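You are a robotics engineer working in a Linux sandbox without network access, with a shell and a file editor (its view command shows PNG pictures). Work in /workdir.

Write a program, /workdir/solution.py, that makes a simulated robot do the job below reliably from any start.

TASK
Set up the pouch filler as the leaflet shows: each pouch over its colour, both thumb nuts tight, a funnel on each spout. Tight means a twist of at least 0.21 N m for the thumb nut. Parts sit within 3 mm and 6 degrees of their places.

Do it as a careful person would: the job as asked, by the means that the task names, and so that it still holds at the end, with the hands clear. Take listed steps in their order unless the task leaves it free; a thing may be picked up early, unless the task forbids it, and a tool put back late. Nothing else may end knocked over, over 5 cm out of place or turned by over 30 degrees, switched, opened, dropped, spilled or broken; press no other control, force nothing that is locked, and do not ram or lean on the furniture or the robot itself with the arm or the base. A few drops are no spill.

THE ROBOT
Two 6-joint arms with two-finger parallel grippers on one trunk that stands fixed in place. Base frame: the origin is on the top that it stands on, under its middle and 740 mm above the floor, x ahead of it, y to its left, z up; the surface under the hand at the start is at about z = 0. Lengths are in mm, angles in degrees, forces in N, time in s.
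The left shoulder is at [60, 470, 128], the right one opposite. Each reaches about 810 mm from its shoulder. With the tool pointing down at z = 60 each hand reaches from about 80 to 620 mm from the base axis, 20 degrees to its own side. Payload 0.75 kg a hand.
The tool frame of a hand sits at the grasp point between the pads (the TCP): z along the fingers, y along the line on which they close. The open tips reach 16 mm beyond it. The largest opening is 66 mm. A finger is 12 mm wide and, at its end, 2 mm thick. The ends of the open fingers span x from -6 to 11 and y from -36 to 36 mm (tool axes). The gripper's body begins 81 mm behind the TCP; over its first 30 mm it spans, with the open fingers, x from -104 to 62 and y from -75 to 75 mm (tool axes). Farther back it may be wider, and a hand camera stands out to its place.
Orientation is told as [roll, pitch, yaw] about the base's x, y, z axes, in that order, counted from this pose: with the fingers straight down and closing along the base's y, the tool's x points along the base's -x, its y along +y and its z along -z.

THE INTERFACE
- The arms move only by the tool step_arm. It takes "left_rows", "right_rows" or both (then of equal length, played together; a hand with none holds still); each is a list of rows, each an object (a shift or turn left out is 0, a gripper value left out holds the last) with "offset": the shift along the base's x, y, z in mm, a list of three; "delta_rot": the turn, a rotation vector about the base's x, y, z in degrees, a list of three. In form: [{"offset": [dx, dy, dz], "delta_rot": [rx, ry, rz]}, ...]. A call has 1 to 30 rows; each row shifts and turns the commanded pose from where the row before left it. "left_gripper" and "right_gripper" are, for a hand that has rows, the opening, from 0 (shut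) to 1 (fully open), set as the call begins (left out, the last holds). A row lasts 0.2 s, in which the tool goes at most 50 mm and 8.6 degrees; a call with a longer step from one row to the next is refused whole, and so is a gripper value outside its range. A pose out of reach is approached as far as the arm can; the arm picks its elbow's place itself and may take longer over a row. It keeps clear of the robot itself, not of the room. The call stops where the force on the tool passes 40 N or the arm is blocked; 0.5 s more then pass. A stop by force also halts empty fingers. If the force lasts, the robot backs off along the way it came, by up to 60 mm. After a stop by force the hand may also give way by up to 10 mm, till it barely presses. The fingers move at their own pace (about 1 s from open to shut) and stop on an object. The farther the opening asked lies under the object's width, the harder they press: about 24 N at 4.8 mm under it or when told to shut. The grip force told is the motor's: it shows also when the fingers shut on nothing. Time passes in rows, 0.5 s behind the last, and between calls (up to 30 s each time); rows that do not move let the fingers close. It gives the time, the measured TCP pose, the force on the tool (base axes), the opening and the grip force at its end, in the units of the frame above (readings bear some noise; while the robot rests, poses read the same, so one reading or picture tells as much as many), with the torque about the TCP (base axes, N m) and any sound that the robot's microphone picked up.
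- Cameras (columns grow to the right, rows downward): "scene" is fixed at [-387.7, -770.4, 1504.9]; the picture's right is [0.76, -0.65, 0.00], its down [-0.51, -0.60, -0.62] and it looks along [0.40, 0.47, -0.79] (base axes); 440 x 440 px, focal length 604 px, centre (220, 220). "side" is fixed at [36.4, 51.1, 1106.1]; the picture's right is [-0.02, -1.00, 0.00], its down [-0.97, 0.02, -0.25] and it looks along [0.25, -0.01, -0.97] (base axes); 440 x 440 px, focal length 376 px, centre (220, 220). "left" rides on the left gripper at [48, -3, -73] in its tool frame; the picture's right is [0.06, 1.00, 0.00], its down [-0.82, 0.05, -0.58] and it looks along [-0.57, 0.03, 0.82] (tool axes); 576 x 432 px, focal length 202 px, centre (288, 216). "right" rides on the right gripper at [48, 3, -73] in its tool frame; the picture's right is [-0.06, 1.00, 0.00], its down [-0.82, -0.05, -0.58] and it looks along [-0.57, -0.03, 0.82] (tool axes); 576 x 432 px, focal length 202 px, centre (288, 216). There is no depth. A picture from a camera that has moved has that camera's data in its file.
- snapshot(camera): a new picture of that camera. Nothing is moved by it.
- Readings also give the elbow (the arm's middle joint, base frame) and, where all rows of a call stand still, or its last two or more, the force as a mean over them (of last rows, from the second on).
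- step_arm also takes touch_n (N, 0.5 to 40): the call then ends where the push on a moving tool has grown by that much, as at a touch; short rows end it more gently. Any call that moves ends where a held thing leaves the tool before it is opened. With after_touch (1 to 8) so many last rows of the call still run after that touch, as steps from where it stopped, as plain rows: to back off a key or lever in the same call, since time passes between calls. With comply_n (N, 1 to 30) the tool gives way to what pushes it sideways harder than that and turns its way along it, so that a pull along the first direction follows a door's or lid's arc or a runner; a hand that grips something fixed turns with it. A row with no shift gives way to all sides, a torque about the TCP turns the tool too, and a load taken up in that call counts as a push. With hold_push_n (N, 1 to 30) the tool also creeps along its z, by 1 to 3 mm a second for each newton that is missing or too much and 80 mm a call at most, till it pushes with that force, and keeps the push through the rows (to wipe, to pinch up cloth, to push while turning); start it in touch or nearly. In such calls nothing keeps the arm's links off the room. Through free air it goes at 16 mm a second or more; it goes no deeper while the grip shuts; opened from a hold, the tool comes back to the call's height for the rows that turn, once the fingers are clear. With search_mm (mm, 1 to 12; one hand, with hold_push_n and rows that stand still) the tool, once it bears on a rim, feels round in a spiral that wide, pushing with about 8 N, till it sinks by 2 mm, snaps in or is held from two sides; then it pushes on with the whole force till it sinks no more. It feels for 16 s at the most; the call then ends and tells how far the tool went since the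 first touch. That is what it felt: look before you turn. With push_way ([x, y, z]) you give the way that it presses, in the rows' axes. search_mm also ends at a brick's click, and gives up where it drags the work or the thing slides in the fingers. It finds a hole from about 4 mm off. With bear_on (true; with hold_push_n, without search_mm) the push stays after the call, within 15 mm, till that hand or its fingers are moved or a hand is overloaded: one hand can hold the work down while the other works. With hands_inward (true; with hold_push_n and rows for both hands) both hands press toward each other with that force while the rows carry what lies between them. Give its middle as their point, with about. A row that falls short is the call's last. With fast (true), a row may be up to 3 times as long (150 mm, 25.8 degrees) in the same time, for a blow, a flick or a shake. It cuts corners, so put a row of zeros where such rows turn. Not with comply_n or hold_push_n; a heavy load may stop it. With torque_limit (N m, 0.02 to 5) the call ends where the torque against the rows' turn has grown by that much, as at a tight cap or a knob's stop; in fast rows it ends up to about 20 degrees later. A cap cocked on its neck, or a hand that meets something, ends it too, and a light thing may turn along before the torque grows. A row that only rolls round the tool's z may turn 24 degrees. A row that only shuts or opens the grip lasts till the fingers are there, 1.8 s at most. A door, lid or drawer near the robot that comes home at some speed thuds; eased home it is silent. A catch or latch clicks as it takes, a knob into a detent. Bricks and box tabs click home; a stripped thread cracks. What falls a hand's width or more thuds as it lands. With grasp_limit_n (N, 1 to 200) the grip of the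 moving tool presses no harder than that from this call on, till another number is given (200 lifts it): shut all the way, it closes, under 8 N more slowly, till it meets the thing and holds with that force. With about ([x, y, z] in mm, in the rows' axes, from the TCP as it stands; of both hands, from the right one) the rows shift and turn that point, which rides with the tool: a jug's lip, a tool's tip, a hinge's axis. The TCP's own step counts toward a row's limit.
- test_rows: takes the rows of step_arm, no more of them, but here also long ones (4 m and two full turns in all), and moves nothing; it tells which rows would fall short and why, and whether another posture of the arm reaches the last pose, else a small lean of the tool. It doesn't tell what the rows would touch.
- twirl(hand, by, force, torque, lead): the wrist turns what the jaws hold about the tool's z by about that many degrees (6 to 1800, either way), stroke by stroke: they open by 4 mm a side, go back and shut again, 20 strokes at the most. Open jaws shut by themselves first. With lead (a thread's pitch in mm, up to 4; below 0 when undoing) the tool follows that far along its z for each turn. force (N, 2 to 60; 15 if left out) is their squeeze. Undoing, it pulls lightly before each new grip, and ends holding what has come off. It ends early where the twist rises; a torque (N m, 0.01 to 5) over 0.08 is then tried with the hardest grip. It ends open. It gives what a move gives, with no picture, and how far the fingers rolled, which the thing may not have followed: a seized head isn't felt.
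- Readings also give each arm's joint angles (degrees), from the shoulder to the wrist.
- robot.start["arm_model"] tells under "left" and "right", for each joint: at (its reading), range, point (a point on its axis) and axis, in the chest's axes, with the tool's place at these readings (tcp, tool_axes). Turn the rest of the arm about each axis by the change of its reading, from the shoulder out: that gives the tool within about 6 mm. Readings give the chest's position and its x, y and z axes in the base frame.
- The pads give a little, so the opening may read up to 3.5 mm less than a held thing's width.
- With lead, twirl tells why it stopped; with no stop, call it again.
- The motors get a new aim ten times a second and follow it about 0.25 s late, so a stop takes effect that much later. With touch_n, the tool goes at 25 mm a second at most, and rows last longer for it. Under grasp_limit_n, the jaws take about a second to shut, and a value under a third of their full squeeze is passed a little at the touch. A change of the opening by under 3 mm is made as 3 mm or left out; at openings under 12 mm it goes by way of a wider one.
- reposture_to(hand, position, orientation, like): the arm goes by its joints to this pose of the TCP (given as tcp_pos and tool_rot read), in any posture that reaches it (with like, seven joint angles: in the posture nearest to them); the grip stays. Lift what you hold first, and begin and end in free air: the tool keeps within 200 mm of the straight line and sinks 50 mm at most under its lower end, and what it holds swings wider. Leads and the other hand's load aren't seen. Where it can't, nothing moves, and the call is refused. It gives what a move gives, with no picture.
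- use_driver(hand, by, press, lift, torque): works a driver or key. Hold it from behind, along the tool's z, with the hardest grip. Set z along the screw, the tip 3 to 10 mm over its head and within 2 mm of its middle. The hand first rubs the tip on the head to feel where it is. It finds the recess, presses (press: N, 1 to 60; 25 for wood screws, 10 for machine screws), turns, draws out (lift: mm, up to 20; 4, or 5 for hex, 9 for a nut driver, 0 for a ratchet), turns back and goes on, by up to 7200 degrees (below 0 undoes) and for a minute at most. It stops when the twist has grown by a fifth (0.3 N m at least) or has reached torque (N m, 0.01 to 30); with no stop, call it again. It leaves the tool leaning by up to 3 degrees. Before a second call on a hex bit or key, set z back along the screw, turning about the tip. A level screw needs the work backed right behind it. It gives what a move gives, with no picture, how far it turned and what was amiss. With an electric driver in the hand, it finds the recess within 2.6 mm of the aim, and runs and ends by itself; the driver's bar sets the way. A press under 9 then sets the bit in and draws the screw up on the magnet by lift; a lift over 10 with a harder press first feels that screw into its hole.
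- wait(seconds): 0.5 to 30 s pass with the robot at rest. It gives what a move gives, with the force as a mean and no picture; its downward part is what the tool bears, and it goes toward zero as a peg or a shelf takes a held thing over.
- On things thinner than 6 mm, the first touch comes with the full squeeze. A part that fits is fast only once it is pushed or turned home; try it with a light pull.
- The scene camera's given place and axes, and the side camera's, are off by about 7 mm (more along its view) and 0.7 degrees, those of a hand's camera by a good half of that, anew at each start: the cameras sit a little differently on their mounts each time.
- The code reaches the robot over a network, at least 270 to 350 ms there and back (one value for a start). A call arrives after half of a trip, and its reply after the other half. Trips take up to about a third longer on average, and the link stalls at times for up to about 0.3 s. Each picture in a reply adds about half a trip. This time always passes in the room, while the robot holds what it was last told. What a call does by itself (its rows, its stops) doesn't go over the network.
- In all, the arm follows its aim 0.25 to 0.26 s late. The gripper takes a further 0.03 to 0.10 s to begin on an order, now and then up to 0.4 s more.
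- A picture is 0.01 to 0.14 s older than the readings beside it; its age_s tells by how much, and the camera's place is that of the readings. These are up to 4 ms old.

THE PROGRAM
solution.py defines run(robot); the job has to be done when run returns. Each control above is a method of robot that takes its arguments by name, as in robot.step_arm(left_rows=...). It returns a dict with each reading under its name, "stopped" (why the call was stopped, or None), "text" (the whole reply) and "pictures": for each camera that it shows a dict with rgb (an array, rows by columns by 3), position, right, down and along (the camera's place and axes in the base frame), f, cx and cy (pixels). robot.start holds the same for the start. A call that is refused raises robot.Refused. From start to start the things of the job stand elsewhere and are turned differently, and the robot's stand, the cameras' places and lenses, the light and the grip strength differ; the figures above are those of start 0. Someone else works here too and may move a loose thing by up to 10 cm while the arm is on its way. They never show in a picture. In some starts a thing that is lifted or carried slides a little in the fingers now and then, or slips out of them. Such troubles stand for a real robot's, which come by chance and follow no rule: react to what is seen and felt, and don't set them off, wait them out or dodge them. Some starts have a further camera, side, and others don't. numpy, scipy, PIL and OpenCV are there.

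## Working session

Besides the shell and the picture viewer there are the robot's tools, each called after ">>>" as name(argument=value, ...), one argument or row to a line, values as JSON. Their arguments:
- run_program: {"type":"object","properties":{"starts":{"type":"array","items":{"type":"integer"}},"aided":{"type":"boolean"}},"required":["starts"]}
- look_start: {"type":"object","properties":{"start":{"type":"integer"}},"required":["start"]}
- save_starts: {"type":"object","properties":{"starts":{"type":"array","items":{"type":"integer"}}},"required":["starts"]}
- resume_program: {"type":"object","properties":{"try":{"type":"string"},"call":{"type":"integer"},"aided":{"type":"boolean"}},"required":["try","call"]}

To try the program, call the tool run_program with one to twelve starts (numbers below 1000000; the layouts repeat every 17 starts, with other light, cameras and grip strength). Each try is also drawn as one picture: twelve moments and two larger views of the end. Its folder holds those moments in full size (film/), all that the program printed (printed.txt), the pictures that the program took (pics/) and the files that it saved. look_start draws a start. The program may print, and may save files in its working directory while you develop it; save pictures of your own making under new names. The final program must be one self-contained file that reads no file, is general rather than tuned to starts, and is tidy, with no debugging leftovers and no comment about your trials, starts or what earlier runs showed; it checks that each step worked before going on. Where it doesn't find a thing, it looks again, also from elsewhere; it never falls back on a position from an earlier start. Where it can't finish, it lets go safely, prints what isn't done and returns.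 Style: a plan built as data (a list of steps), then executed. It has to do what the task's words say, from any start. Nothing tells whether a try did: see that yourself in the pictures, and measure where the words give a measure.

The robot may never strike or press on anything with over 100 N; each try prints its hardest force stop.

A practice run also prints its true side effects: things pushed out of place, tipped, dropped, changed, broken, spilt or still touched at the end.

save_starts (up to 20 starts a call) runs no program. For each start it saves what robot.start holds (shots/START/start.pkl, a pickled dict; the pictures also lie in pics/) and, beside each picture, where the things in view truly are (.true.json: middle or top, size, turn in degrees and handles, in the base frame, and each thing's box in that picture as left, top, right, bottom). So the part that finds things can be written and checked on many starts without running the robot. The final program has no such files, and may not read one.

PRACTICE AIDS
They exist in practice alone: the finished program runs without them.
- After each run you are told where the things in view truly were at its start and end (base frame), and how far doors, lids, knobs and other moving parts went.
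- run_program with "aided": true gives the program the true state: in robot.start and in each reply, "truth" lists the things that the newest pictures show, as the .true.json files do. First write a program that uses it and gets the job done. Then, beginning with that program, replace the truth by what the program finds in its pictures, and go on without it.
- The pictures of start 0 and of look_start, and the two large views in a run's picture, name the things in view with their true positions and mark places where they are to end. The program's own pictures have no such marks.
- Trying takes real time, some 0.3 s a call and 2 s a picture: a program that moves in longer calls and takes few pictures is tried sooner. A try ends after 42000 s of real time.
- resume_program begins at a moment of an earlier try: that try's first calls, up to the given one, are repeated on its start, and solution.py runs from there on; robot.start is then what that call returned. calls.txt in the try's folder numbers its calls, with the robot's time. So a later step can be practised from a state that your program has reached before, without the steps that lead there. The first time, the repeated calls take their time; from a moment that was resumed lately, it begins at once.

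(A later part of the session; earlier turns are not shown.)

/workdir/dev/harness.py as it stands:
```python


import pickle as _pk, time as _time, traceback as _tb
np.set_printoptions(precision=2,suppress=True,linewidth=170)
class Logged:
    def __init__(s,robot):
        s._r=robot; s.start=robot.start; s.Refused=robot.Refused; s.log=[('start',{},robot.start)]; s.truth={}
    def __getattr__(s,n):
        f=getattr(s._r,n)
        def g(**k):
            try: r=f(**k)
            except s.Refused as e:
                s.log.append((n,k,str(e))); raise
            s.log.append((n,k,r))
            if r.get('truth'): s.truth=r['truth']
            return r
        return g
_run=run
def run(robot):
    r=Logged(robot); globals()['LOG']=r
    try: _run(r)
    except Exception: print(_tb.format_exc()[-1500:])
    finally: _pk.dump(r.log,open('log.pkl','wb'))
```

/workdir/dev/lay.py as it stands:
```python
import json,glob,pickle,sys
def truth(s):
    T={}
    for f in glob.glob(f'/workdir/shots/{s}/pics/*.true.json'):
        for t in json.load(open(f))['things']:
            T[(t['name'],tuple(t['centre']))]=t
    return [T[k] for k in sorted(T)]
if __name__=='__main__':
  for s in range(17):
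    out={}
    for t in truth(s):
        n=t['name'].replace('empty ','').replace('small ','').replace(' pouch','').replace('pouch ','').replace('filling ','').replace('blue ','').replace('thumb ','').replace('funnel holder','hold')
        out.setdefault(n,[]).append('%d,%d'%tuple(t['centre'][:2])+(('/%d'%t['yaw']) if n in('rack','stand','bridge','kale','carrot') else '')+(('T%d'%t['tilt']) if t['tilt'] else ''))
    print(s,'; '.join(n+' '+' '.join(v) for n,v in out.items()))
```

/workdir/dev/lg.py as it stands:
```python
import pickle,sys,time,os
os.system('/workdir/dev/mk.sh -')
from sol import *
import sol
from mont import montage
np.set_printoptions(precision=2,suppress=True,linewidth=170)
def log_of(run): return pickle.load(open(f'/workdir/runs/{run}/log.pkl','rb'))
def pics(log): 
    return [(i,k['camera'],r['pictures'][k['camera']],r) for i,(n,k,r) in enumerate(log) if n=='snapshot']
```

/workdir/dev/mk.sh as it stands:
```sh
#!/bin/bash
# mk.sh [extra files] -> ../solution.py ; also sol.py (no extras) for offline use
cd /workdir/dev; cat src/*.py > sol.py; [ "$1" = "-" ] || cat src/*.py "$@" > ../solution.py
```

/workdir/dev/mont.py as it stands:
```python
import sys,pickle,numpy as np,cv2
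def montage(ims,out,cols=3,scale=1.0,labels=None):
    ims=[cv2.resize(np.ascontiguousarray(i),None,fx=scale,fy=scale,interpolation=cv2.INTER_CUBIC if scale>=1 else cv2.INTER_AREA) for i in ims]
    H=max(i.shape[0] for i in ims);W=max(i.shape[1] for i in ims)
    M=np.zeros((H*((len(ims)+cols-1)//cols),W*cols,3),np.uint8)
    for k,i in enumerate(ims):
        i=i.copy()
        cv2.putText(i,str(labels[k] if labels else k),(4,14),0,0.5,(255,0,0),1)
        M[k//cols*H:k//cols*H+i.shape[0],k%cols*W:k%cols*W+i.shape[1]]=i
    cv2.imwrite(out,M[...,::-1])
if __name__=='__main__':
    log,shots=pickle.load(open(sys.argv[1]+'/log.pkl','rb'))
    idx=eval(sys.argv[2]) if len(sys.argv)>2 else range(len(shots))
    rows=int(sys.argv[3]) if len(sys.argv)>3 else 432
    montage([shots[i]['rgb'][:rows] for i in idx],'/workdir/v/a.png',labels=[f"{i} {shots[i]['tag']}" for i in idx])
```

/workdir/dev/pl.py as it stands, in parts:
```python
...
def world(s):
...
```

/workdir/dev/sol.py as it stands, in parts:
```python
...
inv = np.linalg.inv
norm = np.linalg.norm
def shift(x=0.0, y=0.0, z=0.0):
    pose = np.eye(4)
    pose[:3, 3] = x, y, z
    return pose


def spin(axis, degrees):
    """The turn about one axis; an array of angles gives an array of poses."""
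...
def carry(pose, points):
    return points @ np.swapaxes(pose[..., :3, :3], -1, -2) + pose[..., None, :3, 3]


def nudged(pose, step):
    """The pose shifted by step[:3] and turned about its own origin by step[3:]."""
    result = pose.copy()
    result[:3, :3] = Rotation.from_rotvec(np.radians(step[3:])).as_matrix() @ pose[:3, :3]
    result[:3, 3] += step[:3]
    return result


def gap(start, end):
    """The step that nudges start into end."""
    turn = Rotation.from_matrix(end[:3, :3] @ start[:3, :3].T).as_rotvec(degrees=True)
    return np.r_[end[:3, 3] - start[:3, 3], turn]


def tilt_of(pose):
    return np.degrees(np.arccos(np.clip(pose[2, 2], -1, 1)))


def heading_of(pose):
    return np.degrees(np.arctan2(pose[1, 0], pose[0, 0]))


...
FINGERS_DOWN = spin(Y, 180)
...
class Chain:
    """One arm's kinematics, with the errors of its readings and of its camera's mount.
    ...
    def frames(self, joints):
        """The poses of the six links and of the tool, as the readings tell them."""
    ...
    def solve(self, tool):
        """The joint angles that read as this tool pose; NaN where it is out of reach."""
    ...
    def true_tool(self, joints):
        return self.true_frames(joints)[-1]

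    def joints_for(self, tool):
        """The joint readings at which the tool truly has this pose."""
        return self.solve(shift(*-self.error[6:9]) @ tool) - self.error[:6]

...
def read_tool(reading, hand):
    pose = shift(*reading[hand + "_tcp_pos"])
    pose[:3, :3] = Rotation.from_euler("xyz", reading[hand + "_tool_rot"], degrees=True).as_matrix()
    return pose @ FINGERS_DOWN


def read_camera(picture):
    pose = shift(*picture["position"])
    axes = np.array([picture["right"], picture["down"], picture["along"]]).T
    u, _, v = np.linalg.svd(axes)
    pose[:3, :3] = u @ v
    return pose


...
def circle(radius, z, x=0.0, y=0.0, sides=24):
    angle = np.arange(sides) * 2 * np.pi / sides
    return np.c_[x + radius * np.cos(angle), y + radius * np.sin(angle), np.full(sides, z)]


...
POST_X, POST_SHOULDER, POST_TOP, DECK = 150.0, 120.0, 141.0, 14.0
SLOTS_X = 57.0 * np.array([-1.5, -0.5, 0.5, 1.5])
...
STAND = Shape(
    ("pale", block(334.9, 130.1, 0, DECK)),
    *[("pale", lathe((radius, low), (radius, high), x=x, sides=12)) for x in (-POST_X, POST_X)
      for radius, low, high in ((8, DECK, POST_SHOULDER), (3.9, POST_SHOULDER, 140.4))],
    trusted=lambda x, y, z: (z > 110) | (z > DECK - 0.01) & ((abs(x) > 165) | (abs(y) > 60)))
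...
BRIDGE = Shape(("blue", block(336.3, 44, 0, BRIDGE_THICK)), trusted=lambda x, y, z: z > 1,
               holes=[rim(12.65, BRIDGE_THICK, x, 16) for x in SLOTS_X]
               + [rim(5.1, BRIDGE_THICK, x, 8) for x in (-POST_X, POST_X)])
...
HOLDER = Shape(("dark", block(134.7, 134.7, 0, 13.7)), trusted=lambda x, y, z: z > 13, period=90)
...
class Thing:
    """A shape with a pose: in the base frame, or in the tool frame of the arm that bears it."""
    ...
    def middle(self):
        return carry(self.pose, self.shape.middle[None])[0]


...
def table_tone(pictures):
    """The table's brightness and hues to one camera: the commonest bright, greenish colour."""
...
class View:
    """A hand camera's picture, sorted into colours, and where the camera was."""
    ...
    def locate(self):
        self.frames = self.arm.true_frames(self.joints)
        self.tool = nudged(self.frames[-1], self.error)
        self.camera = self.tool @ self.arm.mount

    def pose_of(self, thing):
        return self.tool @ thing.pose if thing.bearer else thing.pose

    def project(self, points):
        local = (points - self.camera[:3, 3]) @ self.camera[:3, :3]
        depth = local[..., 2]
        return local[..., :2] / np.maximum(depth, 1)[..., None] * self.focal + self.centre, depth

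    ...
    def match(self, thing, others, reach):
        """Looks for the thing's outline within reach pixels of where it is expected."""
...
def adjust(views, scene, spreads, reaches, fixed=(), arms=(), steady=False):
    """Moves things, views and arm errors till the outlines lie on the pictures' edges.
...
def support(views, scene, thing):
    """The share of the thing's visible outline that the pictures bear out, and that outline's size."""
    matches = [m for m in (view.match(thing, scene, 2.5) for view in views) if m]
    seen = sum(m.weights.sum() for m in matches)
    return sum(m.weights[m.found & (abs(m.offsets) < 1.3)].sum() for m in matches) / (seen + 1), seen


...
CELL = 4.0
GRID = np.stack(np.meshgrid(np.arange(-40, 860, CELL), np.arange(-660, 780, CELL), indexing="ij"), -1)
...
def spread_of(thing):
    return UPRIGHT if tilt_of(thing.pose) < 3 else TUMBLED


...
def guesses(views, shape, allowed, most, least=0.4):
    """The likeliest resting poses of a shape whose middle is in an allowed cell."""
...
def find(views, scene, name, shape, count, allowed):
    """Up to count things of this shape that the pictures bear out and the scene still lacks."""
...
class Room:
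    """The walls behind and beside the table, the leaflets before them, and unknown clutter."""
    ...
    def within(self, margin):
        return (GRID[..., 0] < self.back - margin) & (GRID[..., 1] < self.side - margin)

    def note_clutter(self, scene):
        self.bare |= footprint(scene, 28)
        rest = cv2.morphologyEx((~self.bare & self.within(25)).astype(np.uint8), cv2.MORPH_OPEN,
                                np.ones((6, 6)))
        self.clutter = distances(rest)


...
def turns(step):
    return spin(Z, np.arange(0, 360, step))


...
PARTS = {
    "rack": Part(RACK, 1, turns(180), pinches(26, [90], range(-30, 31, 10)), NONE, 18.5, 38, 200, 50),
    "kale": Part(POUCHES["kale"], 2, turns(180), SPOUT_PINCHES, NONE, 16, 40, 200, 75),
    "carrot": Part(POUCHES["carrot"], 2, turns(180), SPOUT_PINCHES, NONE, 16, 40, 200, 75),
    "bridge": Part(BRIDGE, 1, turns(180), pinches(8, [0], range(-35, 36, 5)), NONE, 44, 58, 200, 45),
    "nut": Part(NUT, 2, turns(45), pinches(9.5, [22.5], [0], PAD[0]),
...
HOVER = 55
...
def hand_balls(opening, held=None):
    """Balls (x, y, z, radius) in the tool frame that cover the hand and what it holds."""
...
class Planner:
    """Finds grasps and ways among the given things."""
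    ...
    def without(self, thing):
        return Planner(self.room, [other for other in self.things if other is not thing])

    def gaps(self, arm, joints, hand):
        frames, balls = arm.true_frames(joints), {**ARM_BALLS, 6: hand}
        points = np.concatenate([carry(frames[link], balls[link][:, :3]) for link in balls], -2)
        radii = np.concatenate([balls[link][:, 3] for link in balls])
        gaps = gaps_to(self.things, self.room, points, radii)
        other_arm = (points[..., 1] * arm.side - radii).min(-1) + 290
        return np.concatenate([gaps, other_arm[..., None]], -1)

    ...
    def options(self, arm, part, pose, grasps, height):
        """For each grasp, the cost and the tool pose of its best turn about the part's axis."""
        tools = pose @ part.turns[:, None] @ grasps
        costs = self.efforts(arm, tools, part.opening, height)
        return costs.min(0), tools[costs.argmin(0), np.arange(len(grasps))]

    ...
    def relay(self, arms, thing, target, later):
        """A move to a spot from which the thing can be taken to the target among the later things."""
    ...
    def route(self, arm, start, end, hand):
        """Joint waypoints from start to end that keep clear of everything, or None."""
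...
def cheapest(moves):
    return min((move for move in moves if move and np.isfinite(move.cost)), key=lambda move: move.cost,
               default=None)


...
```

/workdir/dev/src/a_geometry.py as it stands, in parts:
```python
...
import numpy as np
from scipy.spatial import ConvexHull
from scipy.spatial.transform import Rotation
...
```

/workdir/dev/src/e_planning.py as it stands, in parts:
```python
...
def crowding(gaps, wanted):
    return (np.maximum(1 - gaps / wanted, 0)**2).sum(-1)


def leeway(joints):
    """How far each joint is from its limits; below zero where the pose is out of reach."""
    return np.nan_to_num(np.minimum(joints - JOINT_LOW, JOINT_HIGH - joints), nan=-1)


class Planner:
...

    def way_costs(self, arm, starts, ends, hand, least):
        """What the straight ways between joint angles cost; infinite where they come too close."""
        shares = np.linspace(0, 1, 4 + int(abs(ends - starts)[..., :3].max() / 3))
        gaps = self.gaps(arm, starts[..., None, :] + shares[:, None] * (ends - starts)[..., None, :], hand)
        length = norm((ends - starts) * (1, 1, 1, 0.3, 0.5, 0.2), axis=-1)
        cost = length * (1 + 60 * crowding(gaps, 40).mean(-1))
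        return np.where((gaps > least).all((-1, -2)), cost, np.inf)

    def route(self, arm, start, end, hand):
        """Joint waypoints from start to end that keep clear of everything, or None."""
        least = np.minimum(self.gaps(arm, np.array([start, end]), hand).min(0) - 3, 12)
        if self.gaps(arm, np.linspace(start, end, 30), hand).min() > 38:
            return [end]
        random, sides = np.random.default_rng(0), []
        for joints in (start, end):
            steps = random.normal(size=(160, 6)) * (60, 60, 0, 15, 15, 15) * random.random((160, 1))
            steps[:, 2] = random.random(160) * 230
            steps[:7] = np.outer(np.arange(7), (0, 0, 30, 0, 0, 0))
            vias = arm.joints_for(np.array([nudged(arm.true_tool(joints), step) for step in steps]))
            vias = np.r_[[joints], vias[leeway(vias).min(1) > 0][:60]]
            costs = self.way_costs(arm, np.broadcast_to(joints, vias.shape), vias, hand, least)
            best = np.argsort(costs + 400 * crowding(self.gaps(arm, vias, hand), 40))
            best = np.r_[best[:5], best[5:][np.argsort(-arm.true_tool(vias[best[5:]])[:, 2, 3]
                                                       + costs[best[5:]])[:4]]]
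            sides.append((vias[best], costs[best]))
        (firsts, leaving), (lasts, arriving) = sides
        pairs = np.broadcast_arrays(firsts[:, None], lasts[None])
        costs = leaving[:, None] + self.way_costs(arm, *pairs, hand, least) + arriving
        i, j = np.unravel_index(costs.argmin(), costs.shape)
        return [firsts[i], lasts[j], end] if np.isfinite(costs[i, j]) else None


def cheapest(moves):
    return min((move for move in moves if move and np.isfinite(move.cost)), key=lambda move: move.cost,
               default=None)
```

```bash
cd /workdir/dev; cat > src/f_motion.py <<'E'


# --------------------------------------------------------------------------- moving

class Trouble(Exception):
    """A step did not go as planned and has to be taken up afresh."""


class Arm(Chain):
    """Moves one arm.

    aim is the pose that it was last told, in terms of its readings; the soft joints rest
    SAG away from it, give or take half their PLAY. slip is what the newest picture showed
    the tool to be off from where the readings put it.
    """

    SAG = np.array([0, -0.8, -0.55, 0, 0, 0])
    PLAY = np.array([0.3, 1.2, 0.4, 0.25, 0.3, 0.25])

    def __init__(self, robot, hand):
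        self.robot, self.hand = robot, hand
        self.aim = read_tool(robot.start, hand)
        super().__init__(1 if hand == "left" else -1,
                         inv(self.aim) @ read_camera(robot.start["pictures"][hand]))
        self.heading, self.slip = np.zeros(6), np.zeros(6)
        self.tone = self.held = None
        self.note(robot.start)

    def note(self, reading):
        self.reading, self.opening = reading, reading[self.hand + "_gripper_width"]
        self.joints = self.solve(read_tool(reading, self.hand))

    @property
    def tool(self):
        return nudged(self.true_tool(self.joints), self.slip)

    def joints_at(self, goal):
        joints = self.joints_for(nudged(goal, -self.slip))
        if np.isnan(joints).any():
            raise Trouble("a pose is out of reach")
        return joints

    def play(self, poses, opening=None, **options):
        """Plays the poses as rows."""
        if opening is not None:
            options[self.hand + "_gripper"] = float(np.clip(opening / 66, 0, 1))
        for first in range(0, len(poses), 30):
            part = [self.aim, *poses[first:first + 30]]
            steps = [gap(a, b).tolist() for a, b in zip(part, part[1:])]
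            rows = [{"offset": step[:3], "delta_rot": step[3:]} for step in steps]
            self.note(self.robot.step_arm(**{self.hand + "_rows": rows}, **options))
            self.aim = part[-1]
            if self.reading["stopped"]:
                self.forget_aim()
                raise Trouble("the %s arm was stopped: %s" % (self.hand, self.reading["stopped"]))

    def steer(self, waypoints, pace, rest=1, **options):
        """Moves the aim through joint waypoints at up to pace mm a row, easing in and out."""
        path = np.array([self.solve(self.aim), *waypoints])
        if np.isnan(path).any():
            raise Trouble("a pose is out of reach")
        fine = np.concatenate([np.linspace(a, b, 25) for a, b in zip(path, path[1:])])
        tools = self.frames(fine)[-1]
        turned = Rotation.from_matrix(tools[1:, :3, :3] @ tools[:-1, :3, :3].transpose(0, 2, 1)).magnitude()
        rows = np.maximum(norm(np.diff(tools[:, :3, 3], axis=0), axis=1) / pace, np.degrees(turned) / 7)
        done = np.r_[0, np.cumsum(rows + 1e-9)]
        count = int(done[-1]) + 1
        marks = np.cumsum([0.4] + [1] * count + [0.4]) if count > 1 else np.ones(1)
        joints = np.array([np.interp(marks / marks[-1] * done[-1], done, q) for q in fine.T]).T
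        last = path[-1] - path[-2]
        self.heading = np.where(abs(last) > 0.02, np.sign(last), self.heading)
        poses = list(self.frames(joints)[-1])
        self.play(poses + poses[-1:] * rest, **options)

    def go(self, joints, pace=40.0, **options):
        """A free move to these joint readings."""
        self.steer([joints + self.SAG + self.PLAY / 2 * np.sign(joints - self.joints)], pace, **options)

    def reach(self, goal, pace=10.0, **options):
        """A short move to a true tool pose that makes up for the joints' lag and play."""
        change = self.joints_at(goal) - self.joints
        change[abs(change) < 0.1 * self.PLAY] = 0
        change += self.PLAY / 2 * (np.sign(change) - self.heading) * (change != 0)
        self.steer([self.solve(self.aim) + change], pace, **options)

    def settle(self, goal, within=0.8, tries=4):
        """Reaches for the goal till the tool is close enough sideways; tells how far it is off."""
        for _ in range(tries):
            self.reach(goal)
            miss = gap(goal, self.tool)
            if norm(miss * (1, 1, 0.5, 1, 1, 1)) < within:
                break
        return miss

    def relax(self):
        """Sets the aim where the arm presses on nothing."""
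        self.steer([self.joints + self.SAG], 10)
        self.heading = np.zeros(6)

    def grip(self, opening, **options):
        self.play([self.aim] * 3, opening, **options)

    def forget_aim(self):
        """Sets the aim anew after a stop or a control that moves it by itself."""
        self.aim = self.frames(self.joints + self.SAG)[-1]
        turn = Rotation.from_matrix((self.aim @ inv(FINGERS_DOWN))[:3, :3]).as_euler("xyz", degrees=True)
        self.note(self.robot.reposture_to(hand=self.hand, position=self.aim[:3, 3].tolist(),
                                          orientation=turn.tolist(), like=self.reading[self.hand + "_joint angles"]))
        self.heading = np.zeros(6)

    def picture(self):
        return self.robot.snapshot(camera=self.hand)["pictures"][self.hand]


def hand_pose(x, y, z, yaw=0.0, tilt=0.0, bearing=0.0):
    """Fingers down, turned by yaw, then tilted so that they point toward the bearing."""
    return shift(x, y, z) @ spin(Z, bearing) @ spin(Y, -tilt) @ spin(Z, yaw - bearing) @ FINGERS_DOWN


PARK = (330, 400, 300, 0, 0, 0)
SURVEY = [(330, 300, 300, -20, 0, 0), (330, 140, 260, 0, 0, 0), (410, 200, 300, 0, 25, 0),
          (400, 380, 300, 60, 15, 40), (360, 370, 320, 95, 0, 0), (330, 200, 230, 60, 20, 10),
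          (190, 160, 300, 0, 0, 0), (340, 60, 240, -45, 35, -70), (260, 110, 280, -90, 0, 0),
          (220, 190, 280, -185, 0, 0), (400, 150, 260, -150, 15, -120), (390, 330, 300, -90, 0, 0)]


def station(arm, numbers):
    """The joint readings for a pose that is given for the left arm, mirrored for the right."""
    return arm.solve(hand_pose(*np.multiply(numbers, (1, arm.side, 1, arm.side, 1, arm.side))))
E
cat > src/g_bench.py <<'E'


# ------------------------------------------------------- keeping track of the things

FLAT = np.array([20, 20, 0.05, 0.02, 0.02, 10])
IN_HAND = np.array([4, 1, 4, 2, 8, 5])
ON_STAND = np.array([3, 3, 3, 3, 3, 4])
LOCAL = np.array([2, 2, 2, 0.3, 0.3, 0.3])
KINDS = {"stand": (STAND, 1), "holder": (HOLDER, 1),
         **{name: (part.shape, part.count) for name, part in PARTS.items()}}


class Bench:
    """Both arms, and where the things are. seated holds the poses of parts relative to the stand."""

    def __init__(self, robot):
        self.robot = robot
        self.arms = [Arm(robot, hand) for hand in ("left", "right")]
        self.scene, self.seated = [], {}
        self.room = self.stand = None
        self.busy = None

    @property
    def planner(self):
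        return Planner(self.room, self.scene)

    def loose(self, name):
        return [thing for thing in self.scene if thing.name == name and thing not in self.seated]

    def travel(self, arm, joints, opening=None):
        """Takes the arm to these joint readings, around what stands in the way."""
        if self.busy not in (None, arm):
            self.park()
        self.busy = arm
        way = [joints]
        if self.room:
            hand = hand_balls(max(arm.opening, opening or 0), arm.held)
            way = self.planner.route(arm, arm.joints, joints, hand)
            if way is None:
                raise Trouble("no free way was found for the %s arm" % arm.hand)
        for waypoint in way:
            if waypoint is way[-1] or abs(waypoint - arm.joints).max() > 1:
                arm.go(waypoint, 25 if arm.held else 40, opening=opening)

    def park(self):
        if self.busy:
            self.travel(self.busy, station(self.busy, PARK))
        self.busy = None

    def tour(self):
        """Pictures of the whole table from both hands."""
        views = []
        for arm in self.arms:
            pictures, arm.slip = [], np.zeros(6)
            for numbers in SURVEY:
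                self.travel(arm, station(arm, numbers), 66)
                pictures.append(arm.picture())
            if arm.tone is None:
                arm.tone = table_tone(pictures)
            views += [View(arm, picture, arm.opening) for picture in pictures]
        self.park()
        return views

    def first_survey(self):
        for arm in self.arms:
            arm.forget_aim()
            arm.go(station(arm, PARK), opening=66)
        self.interpret(self.tour())

    def interpret(self, views):
        """Finds the arms' errors, the room and the things in the first pictures."""
        bridge = Thing("bridge", BRIDGE, guesses(views, BRIDGE, True, 1, -1)[0])
        self.scene = [bridge]
        adjust(views, self.scene, {bridge: FLAT}, (24, 20, 14, 10, 6, 4), arms=self.arms)
        self.room = Room(views)
        self.scene += self.room.leaflets
        for names, reaches in (("stand", "rack", "holder"), (5, 3, 2)), (PARTS, (3, 2, 2)):
            self.complete(views, names)
            spreads = {thing: FLAT if thing.shape.radius > 90 else spread_of(thing)
                       for thing in self.scene if thing.name in KINDS}
            adjust(views, self.scene, spreads, reaches, arms=self.arms)
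        self.room.note_clutter(self.scene)
        self.stand = next(iter(self.loose("stand")), None)

    def complete(self, views, names):
        """Looks for the things of these kinds that the scene lacks."""
        for name in names:
            shape, count = KINDS[name]
            lacking = count - sum(thing.name == name for thing in self.scene)
            if lacking:
                self.scene += find(views, self.scene, name, shape, lacking, self.room.within(15))

    def look(self, arm, spreads, reaches=(6, 4, 2.5, 2)):
        """Takes a picture and fits the hand and the given things to it."""
        view = View(arm, arm.picture(), arm.opening)
        view.spread, view.error = LOCAL, arm.slip
        view.locate()
        if arm.held:
            adjust([view], self.scene, {arm.held: IN_HAND}, (14, 9, 5, 3), steady=True)
            spreads = {**spreads, arm.held: IN_HAND}
        fixed = [thing for thing in self.scene if thing.name in KINDS and thing not in spreads]
        adjust([view], self.scene, spreads, reaches, fixed)
        arm.joints, arm.slip = view.joints, view.error
        return view
E
cat > src/h_skills.py <<'E'


# --------------------------------------------------------------- picking and placing

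def above(pose, height):
    return shift(z=height) @ pose


def pick(bench, move):
    """Takes the move's thing and lifts it; gives the grasp as planned, in the thing's frame."""
    arm, thing, part = move.arm, move.thing, PARTS[move.thing.name]
    grasp = inv(thing.pose) @ move.pick
    bench.travel(arm, arm.joints_at(above(move.pick, HOVER)), part.opening)
    for height in (HOVER, 25):
        arm.settle(above(thing.pose @ grasp, height), 2.5, 2)
        view = bench.look(arm, {thing: spread_of(thing) * (0.3, 0.3, 0.3, 1, 1, 0.5)})
        trace("pick", bench, view, thing)
    arm.settle(above(thing.pose @ grasp, 12), 1.2, 3)
    arm.reach(above(thing.pose @ grasp, 5))
    miss = arm.settle(thing.pose @ grasp, 1, 3)
    arm.grip(0, grasp_limit_n=part.squeeze)
    arm.grip(0)
    print("  gripped", miss, arm.opening, gap(thing.pose @ grasp, arm.tool), arm.reading[arm.hand + "_finger_force"])
    if not -5 < arm.opening - part.width < 4:
        raise Trouble("the fingers missed the " + thing.name)
    start = arm.tool
    thing.pose, thing.bearer, arm.held = inv(start) @ thing.pose, arm, thing
    arm.reach(above(start, 15))
    arm.reach(above(start, HOVER))
    before = thing.pose
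    view = bench.look(arm, {})
    trace("held", bench, view, thing)
    print("  in hand", gap(before, thing.pose), arm.opening)
    return grasp


def nearest_goal(thing, target, tool):
    """The tool pose next to the given one that brings the held thing to the target."""
    step = thing.shape.period if thing.shape.period > 45 else 1
    goals = target @ turns(step) @ inv(thing.pose)
    return goals[(goals[:, :3, :3] * tool[:3, :3]).sum((1, 2)).argmax()]


def let_go(bench, arm, height):
    thing, part = arm.held, PARTS[arm.held.name]
    arm.relax()
    thing.pose, thing.bearer, arm.held = arm.tool @ thing.pose, None, None
    arm.grip(min(part.width + 14, 66))
    start = arm.tool
    for z in (8, 22, height):
        arm.reach(above(start, z))


def put_down(bench, move, spot):
    arm, thing = move.arm, move.thing
    bench.travel(arm, arm.joints_at(above(nearest_goal(thing, spot, move.place), 40)))
    trace("put", bench, bench.look(arm, {}), thing)
    goal = nearest_goal(thing, spot, move.place)
    for z in (20, 8, 2, -1.5):
        arm.reach(above(goal, z))
    let_go(bench, arm, HOVER)
    thing.pose = spot
    trace("left", bench, bench.look(arm, {thing: spread_of(thing)}), thing)


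def insert(arm, goal, depth):
    """Lowers the held part into its seat, whose mouth is depth above the goal."""
    def say(tag):
        print("   ", tag, gap(goal, arm.tool), arm.reading[arm.hand + "_force"], gap(arm.frames(arm.joints + arm.SAG)[-1], arm.aim)[:3])
    arm.settle(above(goal, depth + 5), 0.6, 5)
    say("over")
    for z in np.linspace(depth, -1.5, int(depth / 7) + 2):
        arm.reach(above(goal, z))
        say("z%.0f" % z)
        if gap(above(goal, z), arm.tool)[2] > 4:
            centre = arm.aim
            angles = np.radians(np.arange(0, 721, 45))
            arm.play([shift(r * np.cos(a), r * np.sin(a)) @ centre for a, r in zip(angles, np.linspace(2, 6, 17))] + [centre])
            say("felt")


def seat(bench, move, step):
    arm, thing, part = move.arm, move.thing, PARTS[move.thing.name]
    base = next((t for t in bench.seated if t.name == step.base), bench.stand)
    target = lambda: base.pose @ step.at
    bench.travel(arm, arm.joints_at(above(nearest_goal(thing, target(), move.place), part.entry)))
    for height in (part.entry, step.depth + 12):
        arm.settle(above(nearest_goal(thing, target(), move.place), height), 2, 2)
        before = thing.pose
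        view = bench.look(arm, {base: np.array([1.5, 1.5, 0.05, 0.02, 0.02, 0.5])})
        trace("seat", bench, view, thing, base)
        print("  in hand", gap(before, thing.pose), "base", base.error)
    insert(arm, nearest_goal(thing, target(), move.place), step.depth)
    if thing.name == "nut":
        tighten(arm)
    let_go(bench, arm, HOVER)
    view = bench.look(arm, {thing: ON_STAND})
    trace("seated", bench, view, thing)
    print("  result", gap(target(), thing.pose))
    bench.seated[thing] = inv(bench.stand.pose) @ thing.pose


def tighten(arm):
    for _ in range(4):
        arm.note(arm.robot.twirl(hand=arm.hand, by=1800, force=15, torque=0.3, lead=1.25))
        text = arm.reading["text"]
        print("  twirl", arm.reading["stopped"], arm.tool[:3, 3], {k: v for k, v in arm.reading.items() if not k.startswith(("left", "right", "chest", "text", "truth", "pictures"))})
        if "twist" in text:
            break
    arm.forget_aim()
E
cat > src/i_run.py <<'E'


# ------------------------------------------------------------------------- the plan

Step = namedtuple("Step", "name base at depth")


def make_plan():
    return [Step("rack", "stand", shift(z=9), 5),
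            *[Step(name, "rack", shift(x, 0, 4) @ spin(Z, 90), 36)
              for name, x in zip(("kale", "kale", "carrot", "carrot"), SLOTS_X[::-1])],
            Step("bridge", "stand", shift(z=POST_SHOULDER), POST_TOP - POST_SHOULDER),
            *[Step("nut", "stand", shift(x, 0, POST_TOP - 2), 2) for x in (POST_X, -POST_X)],
            *[Step("funnel", "bridge", shift(x, 0, 0.5), 10) for x in SLOTS_X]]


def run(robot):
    bench = Bench(robot)
    bench.first_survey()
    if bench.stand.pose[1, 0] < 0:
        bench.stand.pose = bench.stand.pose @ spin(Z, 180)
    print([t.name for t in bench.scene])
    for step in make_plan():
        base = next((t for t in bench.seated if t.name == step.base), bench.stand)
        target = base.pose @ step.at
        planner = bench.planner
        move = cheapest([planner.move(bench.arms, t, target) for t in bench.loose(step.name)])
        if not move or move.cost > 8:
            move = cheapest([planner.relay(bench.arms, t, target, planner.without(t)) for t in bench.loose(step.name)])
            print("RELAY", step.name, move.arm.hand, move.cost)
            spot = move.place @ inv(move.pick) @ move.thing.pose
            pick(bench, move)
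            put_down(bench, move, spot)
            move = bench.planner.move(bench.arms, move.thing, target)
        print("STEP", step.name, move.arm.hand, round(move.cost, 1), "call", len(robot.log))
        pick(bench, move)
        seat(bench, move, step)
        if base is not bench.stand or step.name in ("rack", "bridge"):
            thing = move.thing
            if thing.pose[:3, 0] @ bench.stand.pose[:3, 0] < -0.9:
                thing.pose = thing.pose @ spin(Z, 180)
    bench.park()
E
cat > tracing.py <<'E'


TR=[]
def draw(v,scene,k=1,reach=2.5):
    im=cv2.resize(v.image[...,:3].astype(np.uint8),None,fx=k,fy=k,interpolation=cv2.INTER_CUBIC)
    for t in scene+v.fingers:
        if t.bearer not in(None,v.arm) or t.name=='leaflet': continue
        m=v.match(t,scene,reach)
        if m:
            for p,f,o in zip(v.project(m.points)[0],m.found,m.offsets):
                cv2.circle(im,tuple(np.round(((p+.5)*k-.5)*8).astype(int)),7 if k>1 else 5,(0,255,0) if f and abs(o)<.7 else (255,255,0) if f else (255,0,0),-1,shift=3)
    return im
TN={'funnel':'small funnel','kale':'kale pouch','carrot':'carrot pouch'}
def trace(tag,bench,view,*things):
    out=''
    for t in things:
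        p=view.pose_of(t); mid=carry(p,t.shape.middle[None])[0]
        c=[x for x in LOG.truth or [] if TN.get(t.name,t.name) in x['name']]
        out+=' %s s%.2f/%d'%(t.name,*support([view],bench.scene,t))
        if c:
            c=min(c,key=lambda x:norm(x['centre']-mid)); d=(heading_of(p)-c['yaw']+90)%180-90
            out+=' e%s y%.1f t%.1f/%s'%((mid-c['centre']).round(1),d if t.shape.period>45 else 0,tilt_of(p),c['tilt'])
    n=len(LOG.log)-1; print(' %d %s'%(n,tag),out,'slip',view.arm.slip.round(1))
    cv2.imwrite('t%03d_%s.jpg'%(n,tag),draw(view,bench.scene,2)[...,::-1])
E
./mk.sh tracing.py harness.py; cat > t6.py <<'E'
from lg import *
class R:
    def __init__(s,L): s.start=L[0][2]
L=log_of(sys.argv[1]); b=Bench(R(L)); V=[]
for a in b.arms:
    P=[p[2] for p in pics(L) if p[1]==a.hand][:12]; a.tone=table_tone(P); V+=[View(a,p,66) for p in P]
t0=time.time(); b.interpret(V); print(time.time()-t0,b.room.back,b.room.side)
for t in b.scene: print(t.name,t.middle,round(tilt_of(t.pose)),np.round(support(V,b.scene,t),2) if t.name!='leaflet' else t.shape.corners[[0,3]].ravel())
im=np.dstack([b.room.bare*100+(b.room.clutter>0)*155]*3).astype(np.uint8)
for t in b.scene:
    for p in t.shape.pieces: cv2.polylines(im,[cv2.convexHull(np.round((carry(t.pose,p)[:,:2]-GRID[0,0])/CELL).astype(np.int32)[:,::-1].copy())],True,(255,0,0))
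montage([im[::-1,::-1]],'../v/a.png',1,3)
E
python3 t6.py 008_start0
```

```text
11.445783138275146 740.0 652.0
bridge [239.49  25.83   5.06] 0 [  0.96 992.66]
leaflet [ 636.5 -452.   132.5] 0 [ 540. -668.    0.  540. -236.    0.]
leaflet [608.5  62.  132.5] 0 [ 512. -112.    0.  512.  236.    0.]
stand [363.14  47.68  70.25] 0 [  0.96 820.5 ]
rack [288.08 374.87  21.15] 0 [  1.   516.24]
holder [442.03 344.11   6.62] 0 [  0.95 362.25]
kale [117.59  63.14  59.5 ] 0 [  0.83 351.9 ]
kale [ 449.6  -313.53   59.21] 0 [  0.81 379.26]
carrot [ 144.95 -307.35   59.49] 0 [  0.78 377.03]
carrot [ 330.64 -225.94   59.52] 0 [  0.7  483.89]
nut [471.35 206.61   9.51] 0 [  0.98 123.12]
nut [166.   169.07   9.96] 0 [  0.96 152.78]
funnel [663.73 288.69  31.68] 0 [  0.94 156.7 ]
funnel [453.24 457.46  28.23] 0 [  0.82 147.95]
funnel [611.64 439.13  30.16] 0 [  0.83 112.18]
funnel [140.9  264.87  28.91] 0 [  0.7  247.24]
```

View /workdir/v/a.png

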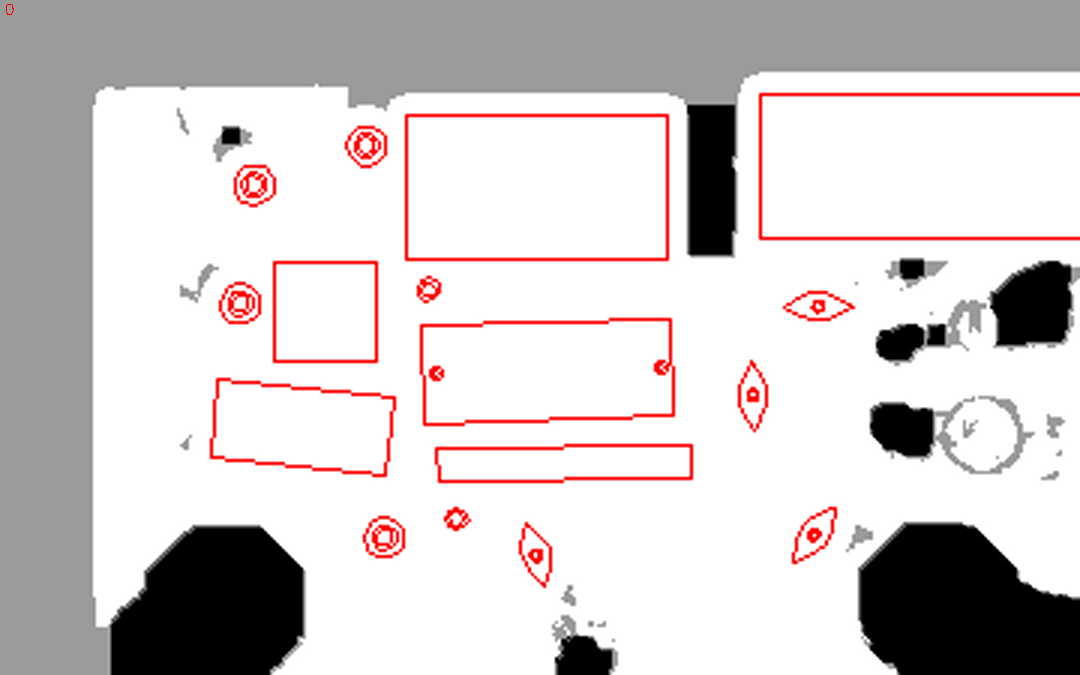

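>>> run_program(
  starts=[0],
  aided=true,
)

```text
start 0: the program ran to its end; ended at 133 s after 69 calls; force stops 0; side effects: pf rack is still touched; picture: runs/009_start0/film.png
truly, at the start (base frame, mm): filling stand middle [368.0, 49.0, 71.0], turned -89.0 degrees; pouch rack middle [294.0, 376.0, 20.0], turned -96.0 degrees; blue bridge middle [245.0, 27.0, 5.0], turned -89.0 degrees; empty kale pouch middle [123.0, 65.0, 60.0], turned 15.0 degrees; small funnel middle [459.0, 458.0, 28.0], turned 87.0 degrees; empty kale pouch middle [454.0, -312.0, 60.0], turned -89.0 degrees; small funnel middle [671.0, 289.0, 28.0], turned -48.0 degrees; empty carrot pouch middle [150.0, -306.0, 60.0], turned 144.0 degrees; small funnel middle [146.0, 266.0, 28.0], turned -176.0 degrees; empty carrot pouch middle [335.0, -225.0, 60.0], turned -176.0 degrees; small funnel middle [618.0, 440.0, 28.0], turned -162.0 degrees; thumb nut middle [171.0, 170.0, 10.0], turned -46.0 degrees; thumb nut middle [477.0, 207.0, 10.0], turned 76.0 degrees; leaflet middle [611.0, 10.0, 133.0], turned -90.0 degrees; funnel holder middle [448.0, 345.0, 7.0], turned -90.0 degrees; pusher middle [398.0, -405.0, 39.0], turned -90.0 degrees
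truly, at the end (base frame, mm): filling stand middle [368.0, 49.0, 71.0], turned -89.0 degrees; pouch rack middle [294.0, 379.0, 75.0], turned -96.0 degrees; blue bridge middle [245.0, 27.0, 5.0], turned -89.0 degrees; empty kale pouch middle [123.0, 65.0, 60.0], turned 15.0 degrees; small funnel middle [459.0, 458.0, 28.0], turned 87.0 degrees; empty kale pouch middle [454.0, -312.0, 60.0], turned -89.0 degrees; small funnel middle [671.0, 289.0, 28.0], turned -48.0 degrees; empty carrot pouch middle [150.0, -306.0, 60.0], turned 144.0 degrees; small funnel middle [146.0, 266.0, 28.0], turned -176.0 degrees; empty carrot pouch middle [335.0, -225.0, 60.0], turned -176.0 degrees; small funnel middle [618.0, 440.0, 28.0], turned -162.0 degrees; thumb nut middle [171.0, 170.0, 10.0], turned -46.0 degrees; thumb nut middle [477.0, 207.0, 10.0], turned 76.0 degrees; funnel holder middle [448.0, 345.0, 7.0], turned -90.0 degrees; auger middle [288.0, -410.0, 49.0], turned -90.0 degrees; pusher middle [398.0, -405.0, 39.0], turned -90.0 degrees
['bridge', 'leaflet', 'leaflet', 'stand', 'rack', 'holder', 'kale', 'kale', 'carrot', 'carrot', 'nut', 'nut', 'funnel', 'funnel', 'funnel', 'funnel']
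STEP rack left 0.8 call 55
 58 pick  rack s0.99/92 e[-6.2 -1.   0. ] y0.5 t0.0/0 slip [-2.4 -0.  -0.5 -0.   0.  -0.1]
 61 pick  rack s0.99/75 e[-6.8 -0.8  0.2] y0.6 t0.0/0 slip [-3.1 -0.4 -0.2  0.2  0.1 -0. ]
  gripped [ 0.22 -0.1   0.13  0.02 -0.2  -0.01] 16.6 [-0.2   0.27 -1.05  0.17  0.08 -0.01] 24.3
 69 held  rack s0.97/38 e[-7.2 -3.1 -2. ] y0.6 t1.1/0 slip [-3.2 -0.5 -2.4 -0.3 -0.5 -0. ]
  in hand [-1.06 -0.04  0.17 -0.42 -0.45 -0.08] 16.6
Traceback (most recent call last):
  File "solution.py", line 1277, in run
    try: _run(r)
         ~~~~^^^
  File "solution.py", line 1227, in run
    seat(bench, move, step)
    ~~~~^^^^^^^^^^^^^^^^^^^
  File "solution.py", line 1166, in seat
    bench.travel(arm, arm.joints_at(above(nearest_goal(thing, target(), move.place), part.entry)))
    ~~~~~~~~~~~~^^^^^^^^^^^^^^^^^^^^^^^^^^^^^^^^^^^^^^^^^^^^^^^^^^^^^^^^^^^^^^^^^^^^^^^^^^^^^^^^^^
  File "solution.py", line 1016, in travel
    raise Trouble("no free way was found for the %s arm" % arm.hand)
<run_path>.Trouble: no free way was found for the left arm
```

```bash
cd /workdir/dev; cat > pr.py <<'E'
from pl import *
arms=[Chain(s,np.eye(4)) for s in(1,-1)]
def rt(P,a,p0,p1,hand,tag):
    q0=p0 if p0.ndim==1 else a.joints_for(p0); q1=a.joints_for(p1); t0=time.time(); w=P.route(a,q0,q1,hand); dt=time.time()-t0
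    if w is None: return tag+':FAIL'
    w=[q0]+list(w); q=np.concatenate([np.linspace(x,y,30) for x,y in zip(w,w[1:])]); g=P.gaps(a,q,hand).min(-1)
    return '%s:%d/%d,%d n%d %.1fs'%(tag,g.min(),g[0],g[-1],len(w)-1,dt) if g.min()<min(25,g[0]-3,g[-1]-3) or dt>2.5 else ''
for s in eval(sys.argv[1]):
    t0=time.time(); room,S=world(s); st=[t for t in S if t.name=='stand'][0]
    steps=[('rack',shift(z=9))]+[(c,shift(x,0,13)@spin(Z,90)) for c,x in zip(('kale','kale','carrot','carrot'),SLOTS_X)]+[('bridge',shift(z=120))]+[('nut',shift(x,0,138)) for x in(-150,150)]+[('funnel',shift(x,0,120.5)) for x in SLOTS_X[::-1]]
    used=[]; out=[]
    for n,at in steps:
        P=Planner(room,S); tg=st.pose@at; loose=[t for t in S if t.name==n and t not in used]
        m=cheapest([P.move(arms,t,tg) for t in loose]); t=m.thing if m else loose[-1]
        if m:
            part=PARTS[n]; out.append(rt(P,m.arm,station(m.arm,PARK),above(m.pick,HOVER),hand_balls(part.opening),n+'<'))
            held=Thing(n,t.shape,inv(m.pick)@t.pose,m.arm)
            out.append(rt(P.without(t),m.arm,above(m.pick,HOVER),above(m.place,part.entry),hand_balls(part.width,held),n+'>'))
        t.pose=tg; used.append(t)
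    print(s,'%.0fs'%(time.time()-t0),' | '.join(o for o in out if o))
E
(python3 pr.py "range(0,5)" > /tmp/a.txt &  python3 pr.py "range(5,10)" > /tmp/b.txt; wait); cat /tmp/a.txt /tmp/b.txt
```

```text
0 16s rack>:FAIL
1 14s rack>:FAIL
2 16s rack>:FAIL
3 14s rack>:FAIL
4 15s rack>:17/33,21 n3 1.4s
5 15s rack>:FAIL
6 17s rack>:FAIL
7 17s rack>:FAIL
8 17s rack>:15/31,21 n3 1.5s
9 14s rack>:16/39,21 n3 1.5s | bridge<:19/115,36 n3 0.6s
```

```bash
cd /workdir/dev; python3 - <<'E'
p='/workdir/dev/src/e_planning.py'; s=open(p).read()
a=s.index('    def way_costs'); b=s.index('def cheapest')
s=s[:a]+'''    def route(self, arm, start, end, hand):
        """Joint waypoints from start to end that keep clear of everything, or None.

        They are the cheapest path through random postures, whose links are checked as needed.
        """
        least = np.minimum(self.gaps(arm, np.array([start, end]), hand).min(0) - 3, 12)
        random = np.random.default_rng(len(self.things))
        steps = random.normal(size=(700, 6)) * (80, 80, 0, 15, 15, 15) * random.random((700, 1))
        steps[:, 2] = random.random(700) * 220
        steps[:12] = np.outer(np.repeat(np.arange(1, 7), 2), (0, 0, 30, 0, 0, 0))
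        anchors = arm.true_tool(np.array([start, end] * 350))
        nodes = arm.joints_for(np.array([nudged(anchor, step) for anchor, step in zip(anchors, steps)]))
        nodes = np.r_[[start, end], nodes[leeway(nodes).min(1) > 0]]
        gaps = self.gaps(arm, nodes, hand)
        nodes, crowded = [values[(gaps > least).all(1)][:120] for values in (nodes, crowding(gaps, 40))]
        lengths = norm((nodes[:, None] - nodes) * (1, 1, 1, 0.3, 0.5, 0.2), axis=-1)
        costs = 10 + lengths * (1 + 20 * (crowded[:, None] + crowded))
        checked = np.eye(len(nodes), dtype=bool)
        while True:
            totals, after = dijkstra(costs, indices=1, return_predecessors=True, directed=False)
            if not np.isfinite(totals[0]):
                return None
            path = [0]
            while path[-1] != 1:
                path.append(after[path[-1]])
            links = [link for link in zip(path, path[1:]) if not checked[link]]
            if not links:
                return list(nodes[path[1:]])
            for i, j in links:
                gaps = self.gaps(arm, np.linspace(nodes[i], nodes[j], 4 + int(lengths[i, j] / 2)), hand)
                cost = 10 + lengths[i, j] * (1 + 40 * crowding(gaps, 40).mean())
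                costs[i, j] = costs[j, i] = cost if (gaps > least).all() else np.inf
                checked[i, j] = checked[j, i] = True


'''+s[b:]
open(p,'w').write(s)
p='/workdir/dev/src/a_geometry.py'; s=open(p).read()
s=s.replace("from scipy.spatial import ConvexHull","from scipy.sparse.csgraph import dijkstra\nfrom scipy.spatial import ConvexHull");open(p,'w').write(s)
E
(python3 pr.py "range(0,5)" > /tmp/a.txt &  python3 pr.py "range(5,10)" > /tmp/b.txt; wait); cat /tmp/a.txt /tmp/b.txt
```

```text
0 7s rack>:17/39,21 n3 1.1s
1 9s rack>:18/39,21 n3 0.6s
2 10s carrot>:27/40,27 n4 3.3s
3 9s 
4 8s 
5 10s rack>:17/39,21 n4 0.6s | kale>:34/40,34 n3 3.9s
6 9s rack>:17/29,21 n4 0.3s | carrot>:27/40,27 n4 3.1s
7 8s nut<:22/67,25 n3 0.1s
8 9s 
9 11s kale>:36/44,36 n3 3.5s
```

```bash
cd /workdir/dev; ./mk.sh tracing.py harness.py
```

```text
(no output)
```

>>> run_program(
  starts=[0],
  aided=true,
)

```text
start 0: the program ran to its end; ended at 186 s after 101 calls; force stops 0; side effects: pf pouch0 is still touched; picture: runs/010_start0/film.png
truly, at the start (base frame, mm): filling stand middle [368.0, 49.0, 71.0], turned -89.0 degrees; pouch rack middle [294.0, 376.0, 20.0], turned -96.0 degrees; blue bridge middle [245.0, 27.0, 5.0], turned -89.0 degrees; empty kale pouch middle [123.0, 65.0, 60.0], turned 15.0 degrees; small funnel middle [459.0, 458.0, 28.0], turned 87.0 degrees; empty kale pouch middle [454.0, -312.0, 60.0], turned -89.0 degrees; small funnel middle [671.0, 289.0, 28.0], turned -48.0 degrees; empty carrot pouch middle [150.0, -306.0, 60.0], turned 144.0 degrees; small funnel middle [146.0, 266.0, 28.0], turned -176.0 degrees; empty carrot pouch middle [335.0, -225.0, 60.0], turned -176.0 degrees; small funnel middle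 [618.0, 440.0, 28.0], turned -162.0 degrees; thumb nut middle [171.0, 170.0, 10.0], turned -46.0 degrees; thumb nut middle [477.0, 207.0, 10.0], turned 76.0 degrees; leaflet middle [611.0, 10.0, 133.0], turned -90.0 degrees; funnel holder middle [448.0, 345.0, 7.0], turned -90.0 degrees; pusher middle [398.0, -405.0, 39.0], turned -90.0 degrees
truly, at the end (base frame, mm): filling stand middle [368.0, 49.0, 71.0], turned -89.0 degrees; pouch rack middle [369.0, 48.0, 28.0], turned -89.0 degrees; blue bridge middle [245.0, 27.0, 5.0], turned -89.0 degrees; empty kale pouch middle [122.0, 65.0, 60.0], turned 16.0 degrees; small funnel middle [459.0, 458.0, 28.0], turned 87.0 degrees; empty kale pouch middle [454.0, -312.0, 60.0], turned -89.0 degrees; small funnel middle [671.0, 289.0, 28.0], turned -48.0 degrees; empty carrot pouch middle [150.0, -306.0, 60.0], turned 144.0 degrees; small funnel middle [146.0, 266.0, 28.0], turned -176.0 degrees; empty carrot pouch middle [335.0, -225.0, 60.0], turned -176.0 degrees; small funnel middle [618.0, 440.0, 28.0], turned -162.0 degrees; thumb nut middle [171.0, 170.0, 10.0], turned -46.0 degrees; thumb nut middle [477.0, 207.0, 10.0], turned 76.0 degrees; auger middle [288.0, -410.0, 49.0], turned -90.0 degrees; pusher middle [398.0, -405.0, 39.0], turned -90.0 degrees; wiper cage middle [283.0, -525.0, 36.0], turned -90.0 degrees
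['bridge', 'leaflet', 'leaflet', 'stand', 'rack', 'holder', 'kale', 'kale', 'carrot', 'carrot', 'nut', 'nut', 'funnel', 'funnel', 'funnel', 'funnel']
STEP rack left 0.8 call 55
 57 pick  rack s0.99/92 e[-6.  -1.2  0.2] y0.5 t0.0/0 slip [-2.1  0.1 -0.2 -0.1  0.  -0.1]
 60 pick  rack s0.99/71 e[-6.1 -1.1  0.6] y0.5 t0.0/0 slip [-2.6 -0.1  0.2 -0.   0.2 -0.1]
  gripped [-0.21 -0.46 -0.52  0.13  0.2  -0.16] 16.6 [-0.05 -0.18 -0.69  0.03  0.21 -0.06] 24.2
 69 held  rack s0.97/38 e[-7.  -2.3 -2.1] y-0.2 t1.1/0 slip [-3.3 -0.7 -2.3 -0.3 -0.5 -0. ]
  in hand [-1.12 -0.05  0.39 -0.08 -0.57 -0.05] 16.6
 74 seat  rack s0.00/0 e[-4.1 -1.  -0.1] y-0.2 t0.8/1 stand s0.94/17 e[-4.2 -1.5 -0.7] y0.5 t0.1/0 slip [-0.9 -0.   0.1 -0.   0.  -0. ]
  in hand [0. 0. 0. 0. 0. 0.] base [ 0.48  0.01 -0.    0.    0.    0.03]
 76 seat  rack s0.86/6 e[-4.5 -1.6 -0.3] y-0.4 t0.2/0 stand s0.98/42 e[-3.6 -1.5 -0.7] y0.5 t0.1/0 slip [-1.  -0.   0.2 -0.   0.  -0. ]
  in hand [ 0.08  0.    0.11 -0.05  0.16  0.23] base [ 0.56  0.02 -0.    0.    0.    0.03]
    over [-0.22 -0.37  9.91 -0.21  0.08 -0.3 ] [-0.2, 0.2, -1.9] [-2.15  0.18 -4.85]
    z5 [ 0.01  0.18  6.25 -0.08 -0.02 -0.12] [0.2, -0.3, -1.8] [-1.27  0.61 -6.  ]
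    z-2 [ 0.07 -0.43 -1.48 -0.14 -0.16 -0.07] [0.3, -0.7, 5.2] [-1.26  1.24 -6.07]
 86 seated  rack s0.92/11 e[-4.8 -1.4 -0.1] y0.8 t0.4/0 slip [-0.8  0.2  0.1  0.1 -0.   0. ]
  result [-0.1  -1.1  -1.37 -0.39 -0.18  0.25]
STEP kale left 0.0 call 87
 91 pick  kale s0.73/63 e[-5.2 -2.5 -0.7] y-0.7 t0.0/0 slip [ 0.  -0.8  1.   0.2 -0.1 -0. ]
 94 pick  kale s0.78/62 e[-5.2 -2.3 -0.5] y-0.7 t0.0/0 slip [-0.1 -0.4  0.6  0.2 -0.1 -0. ]
  gripped [-0.2  -0.29 -0.64 -0.2  -0.03 -0.26] 8.6 [-0.17 -0.41 -1.12 -0.3   0.02 -0.34] 24.1
Traceback (most recent call last):
  File "solution.py", line 1281, in run
    try: _run(r)
         ~~~~^^^
  File "solution.py", line 1230, in run
    pick(bench, move)
    ~~~~^^^^^^^^^^^^^
  File "solution.py", line 1109, in pick
    raise Trouble("the fingers missed the " + thing.name)
<run_path>.Trouble: the fingers missed the kale
```

```bash
cd /workdir/dev; cat > tm.py <<'E'
import sys,glob,cv2
from mont import montage
run=sys.argv[1]; F=sorted(glob.glob(f'/workdir/runs/{run}/t*.jpg'))
ns=[int(x) for x in sys.argv[2].split(',')]
F=[f for f in F if int(f.split('/t')[-1].split('_')[0]) in ns]
box=eval(sys.argv[3]) if len(sys.argv)>3 else (0,0,576,432); sc=float(sys.argv[4]) if len(sys.argv)>4 else .5
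montage([cv2.imread(f)[2*box[1]:2*box[3],2*box[0]:2*box[2],::-1] for f in F],'/workdir/v/a.png',min(3,len(F)),sc,[f.split('/')[-1] for f in F])
E
python3 tm.py 010_start0 60,69,74,76,86,94
```

```text
(no output)
```

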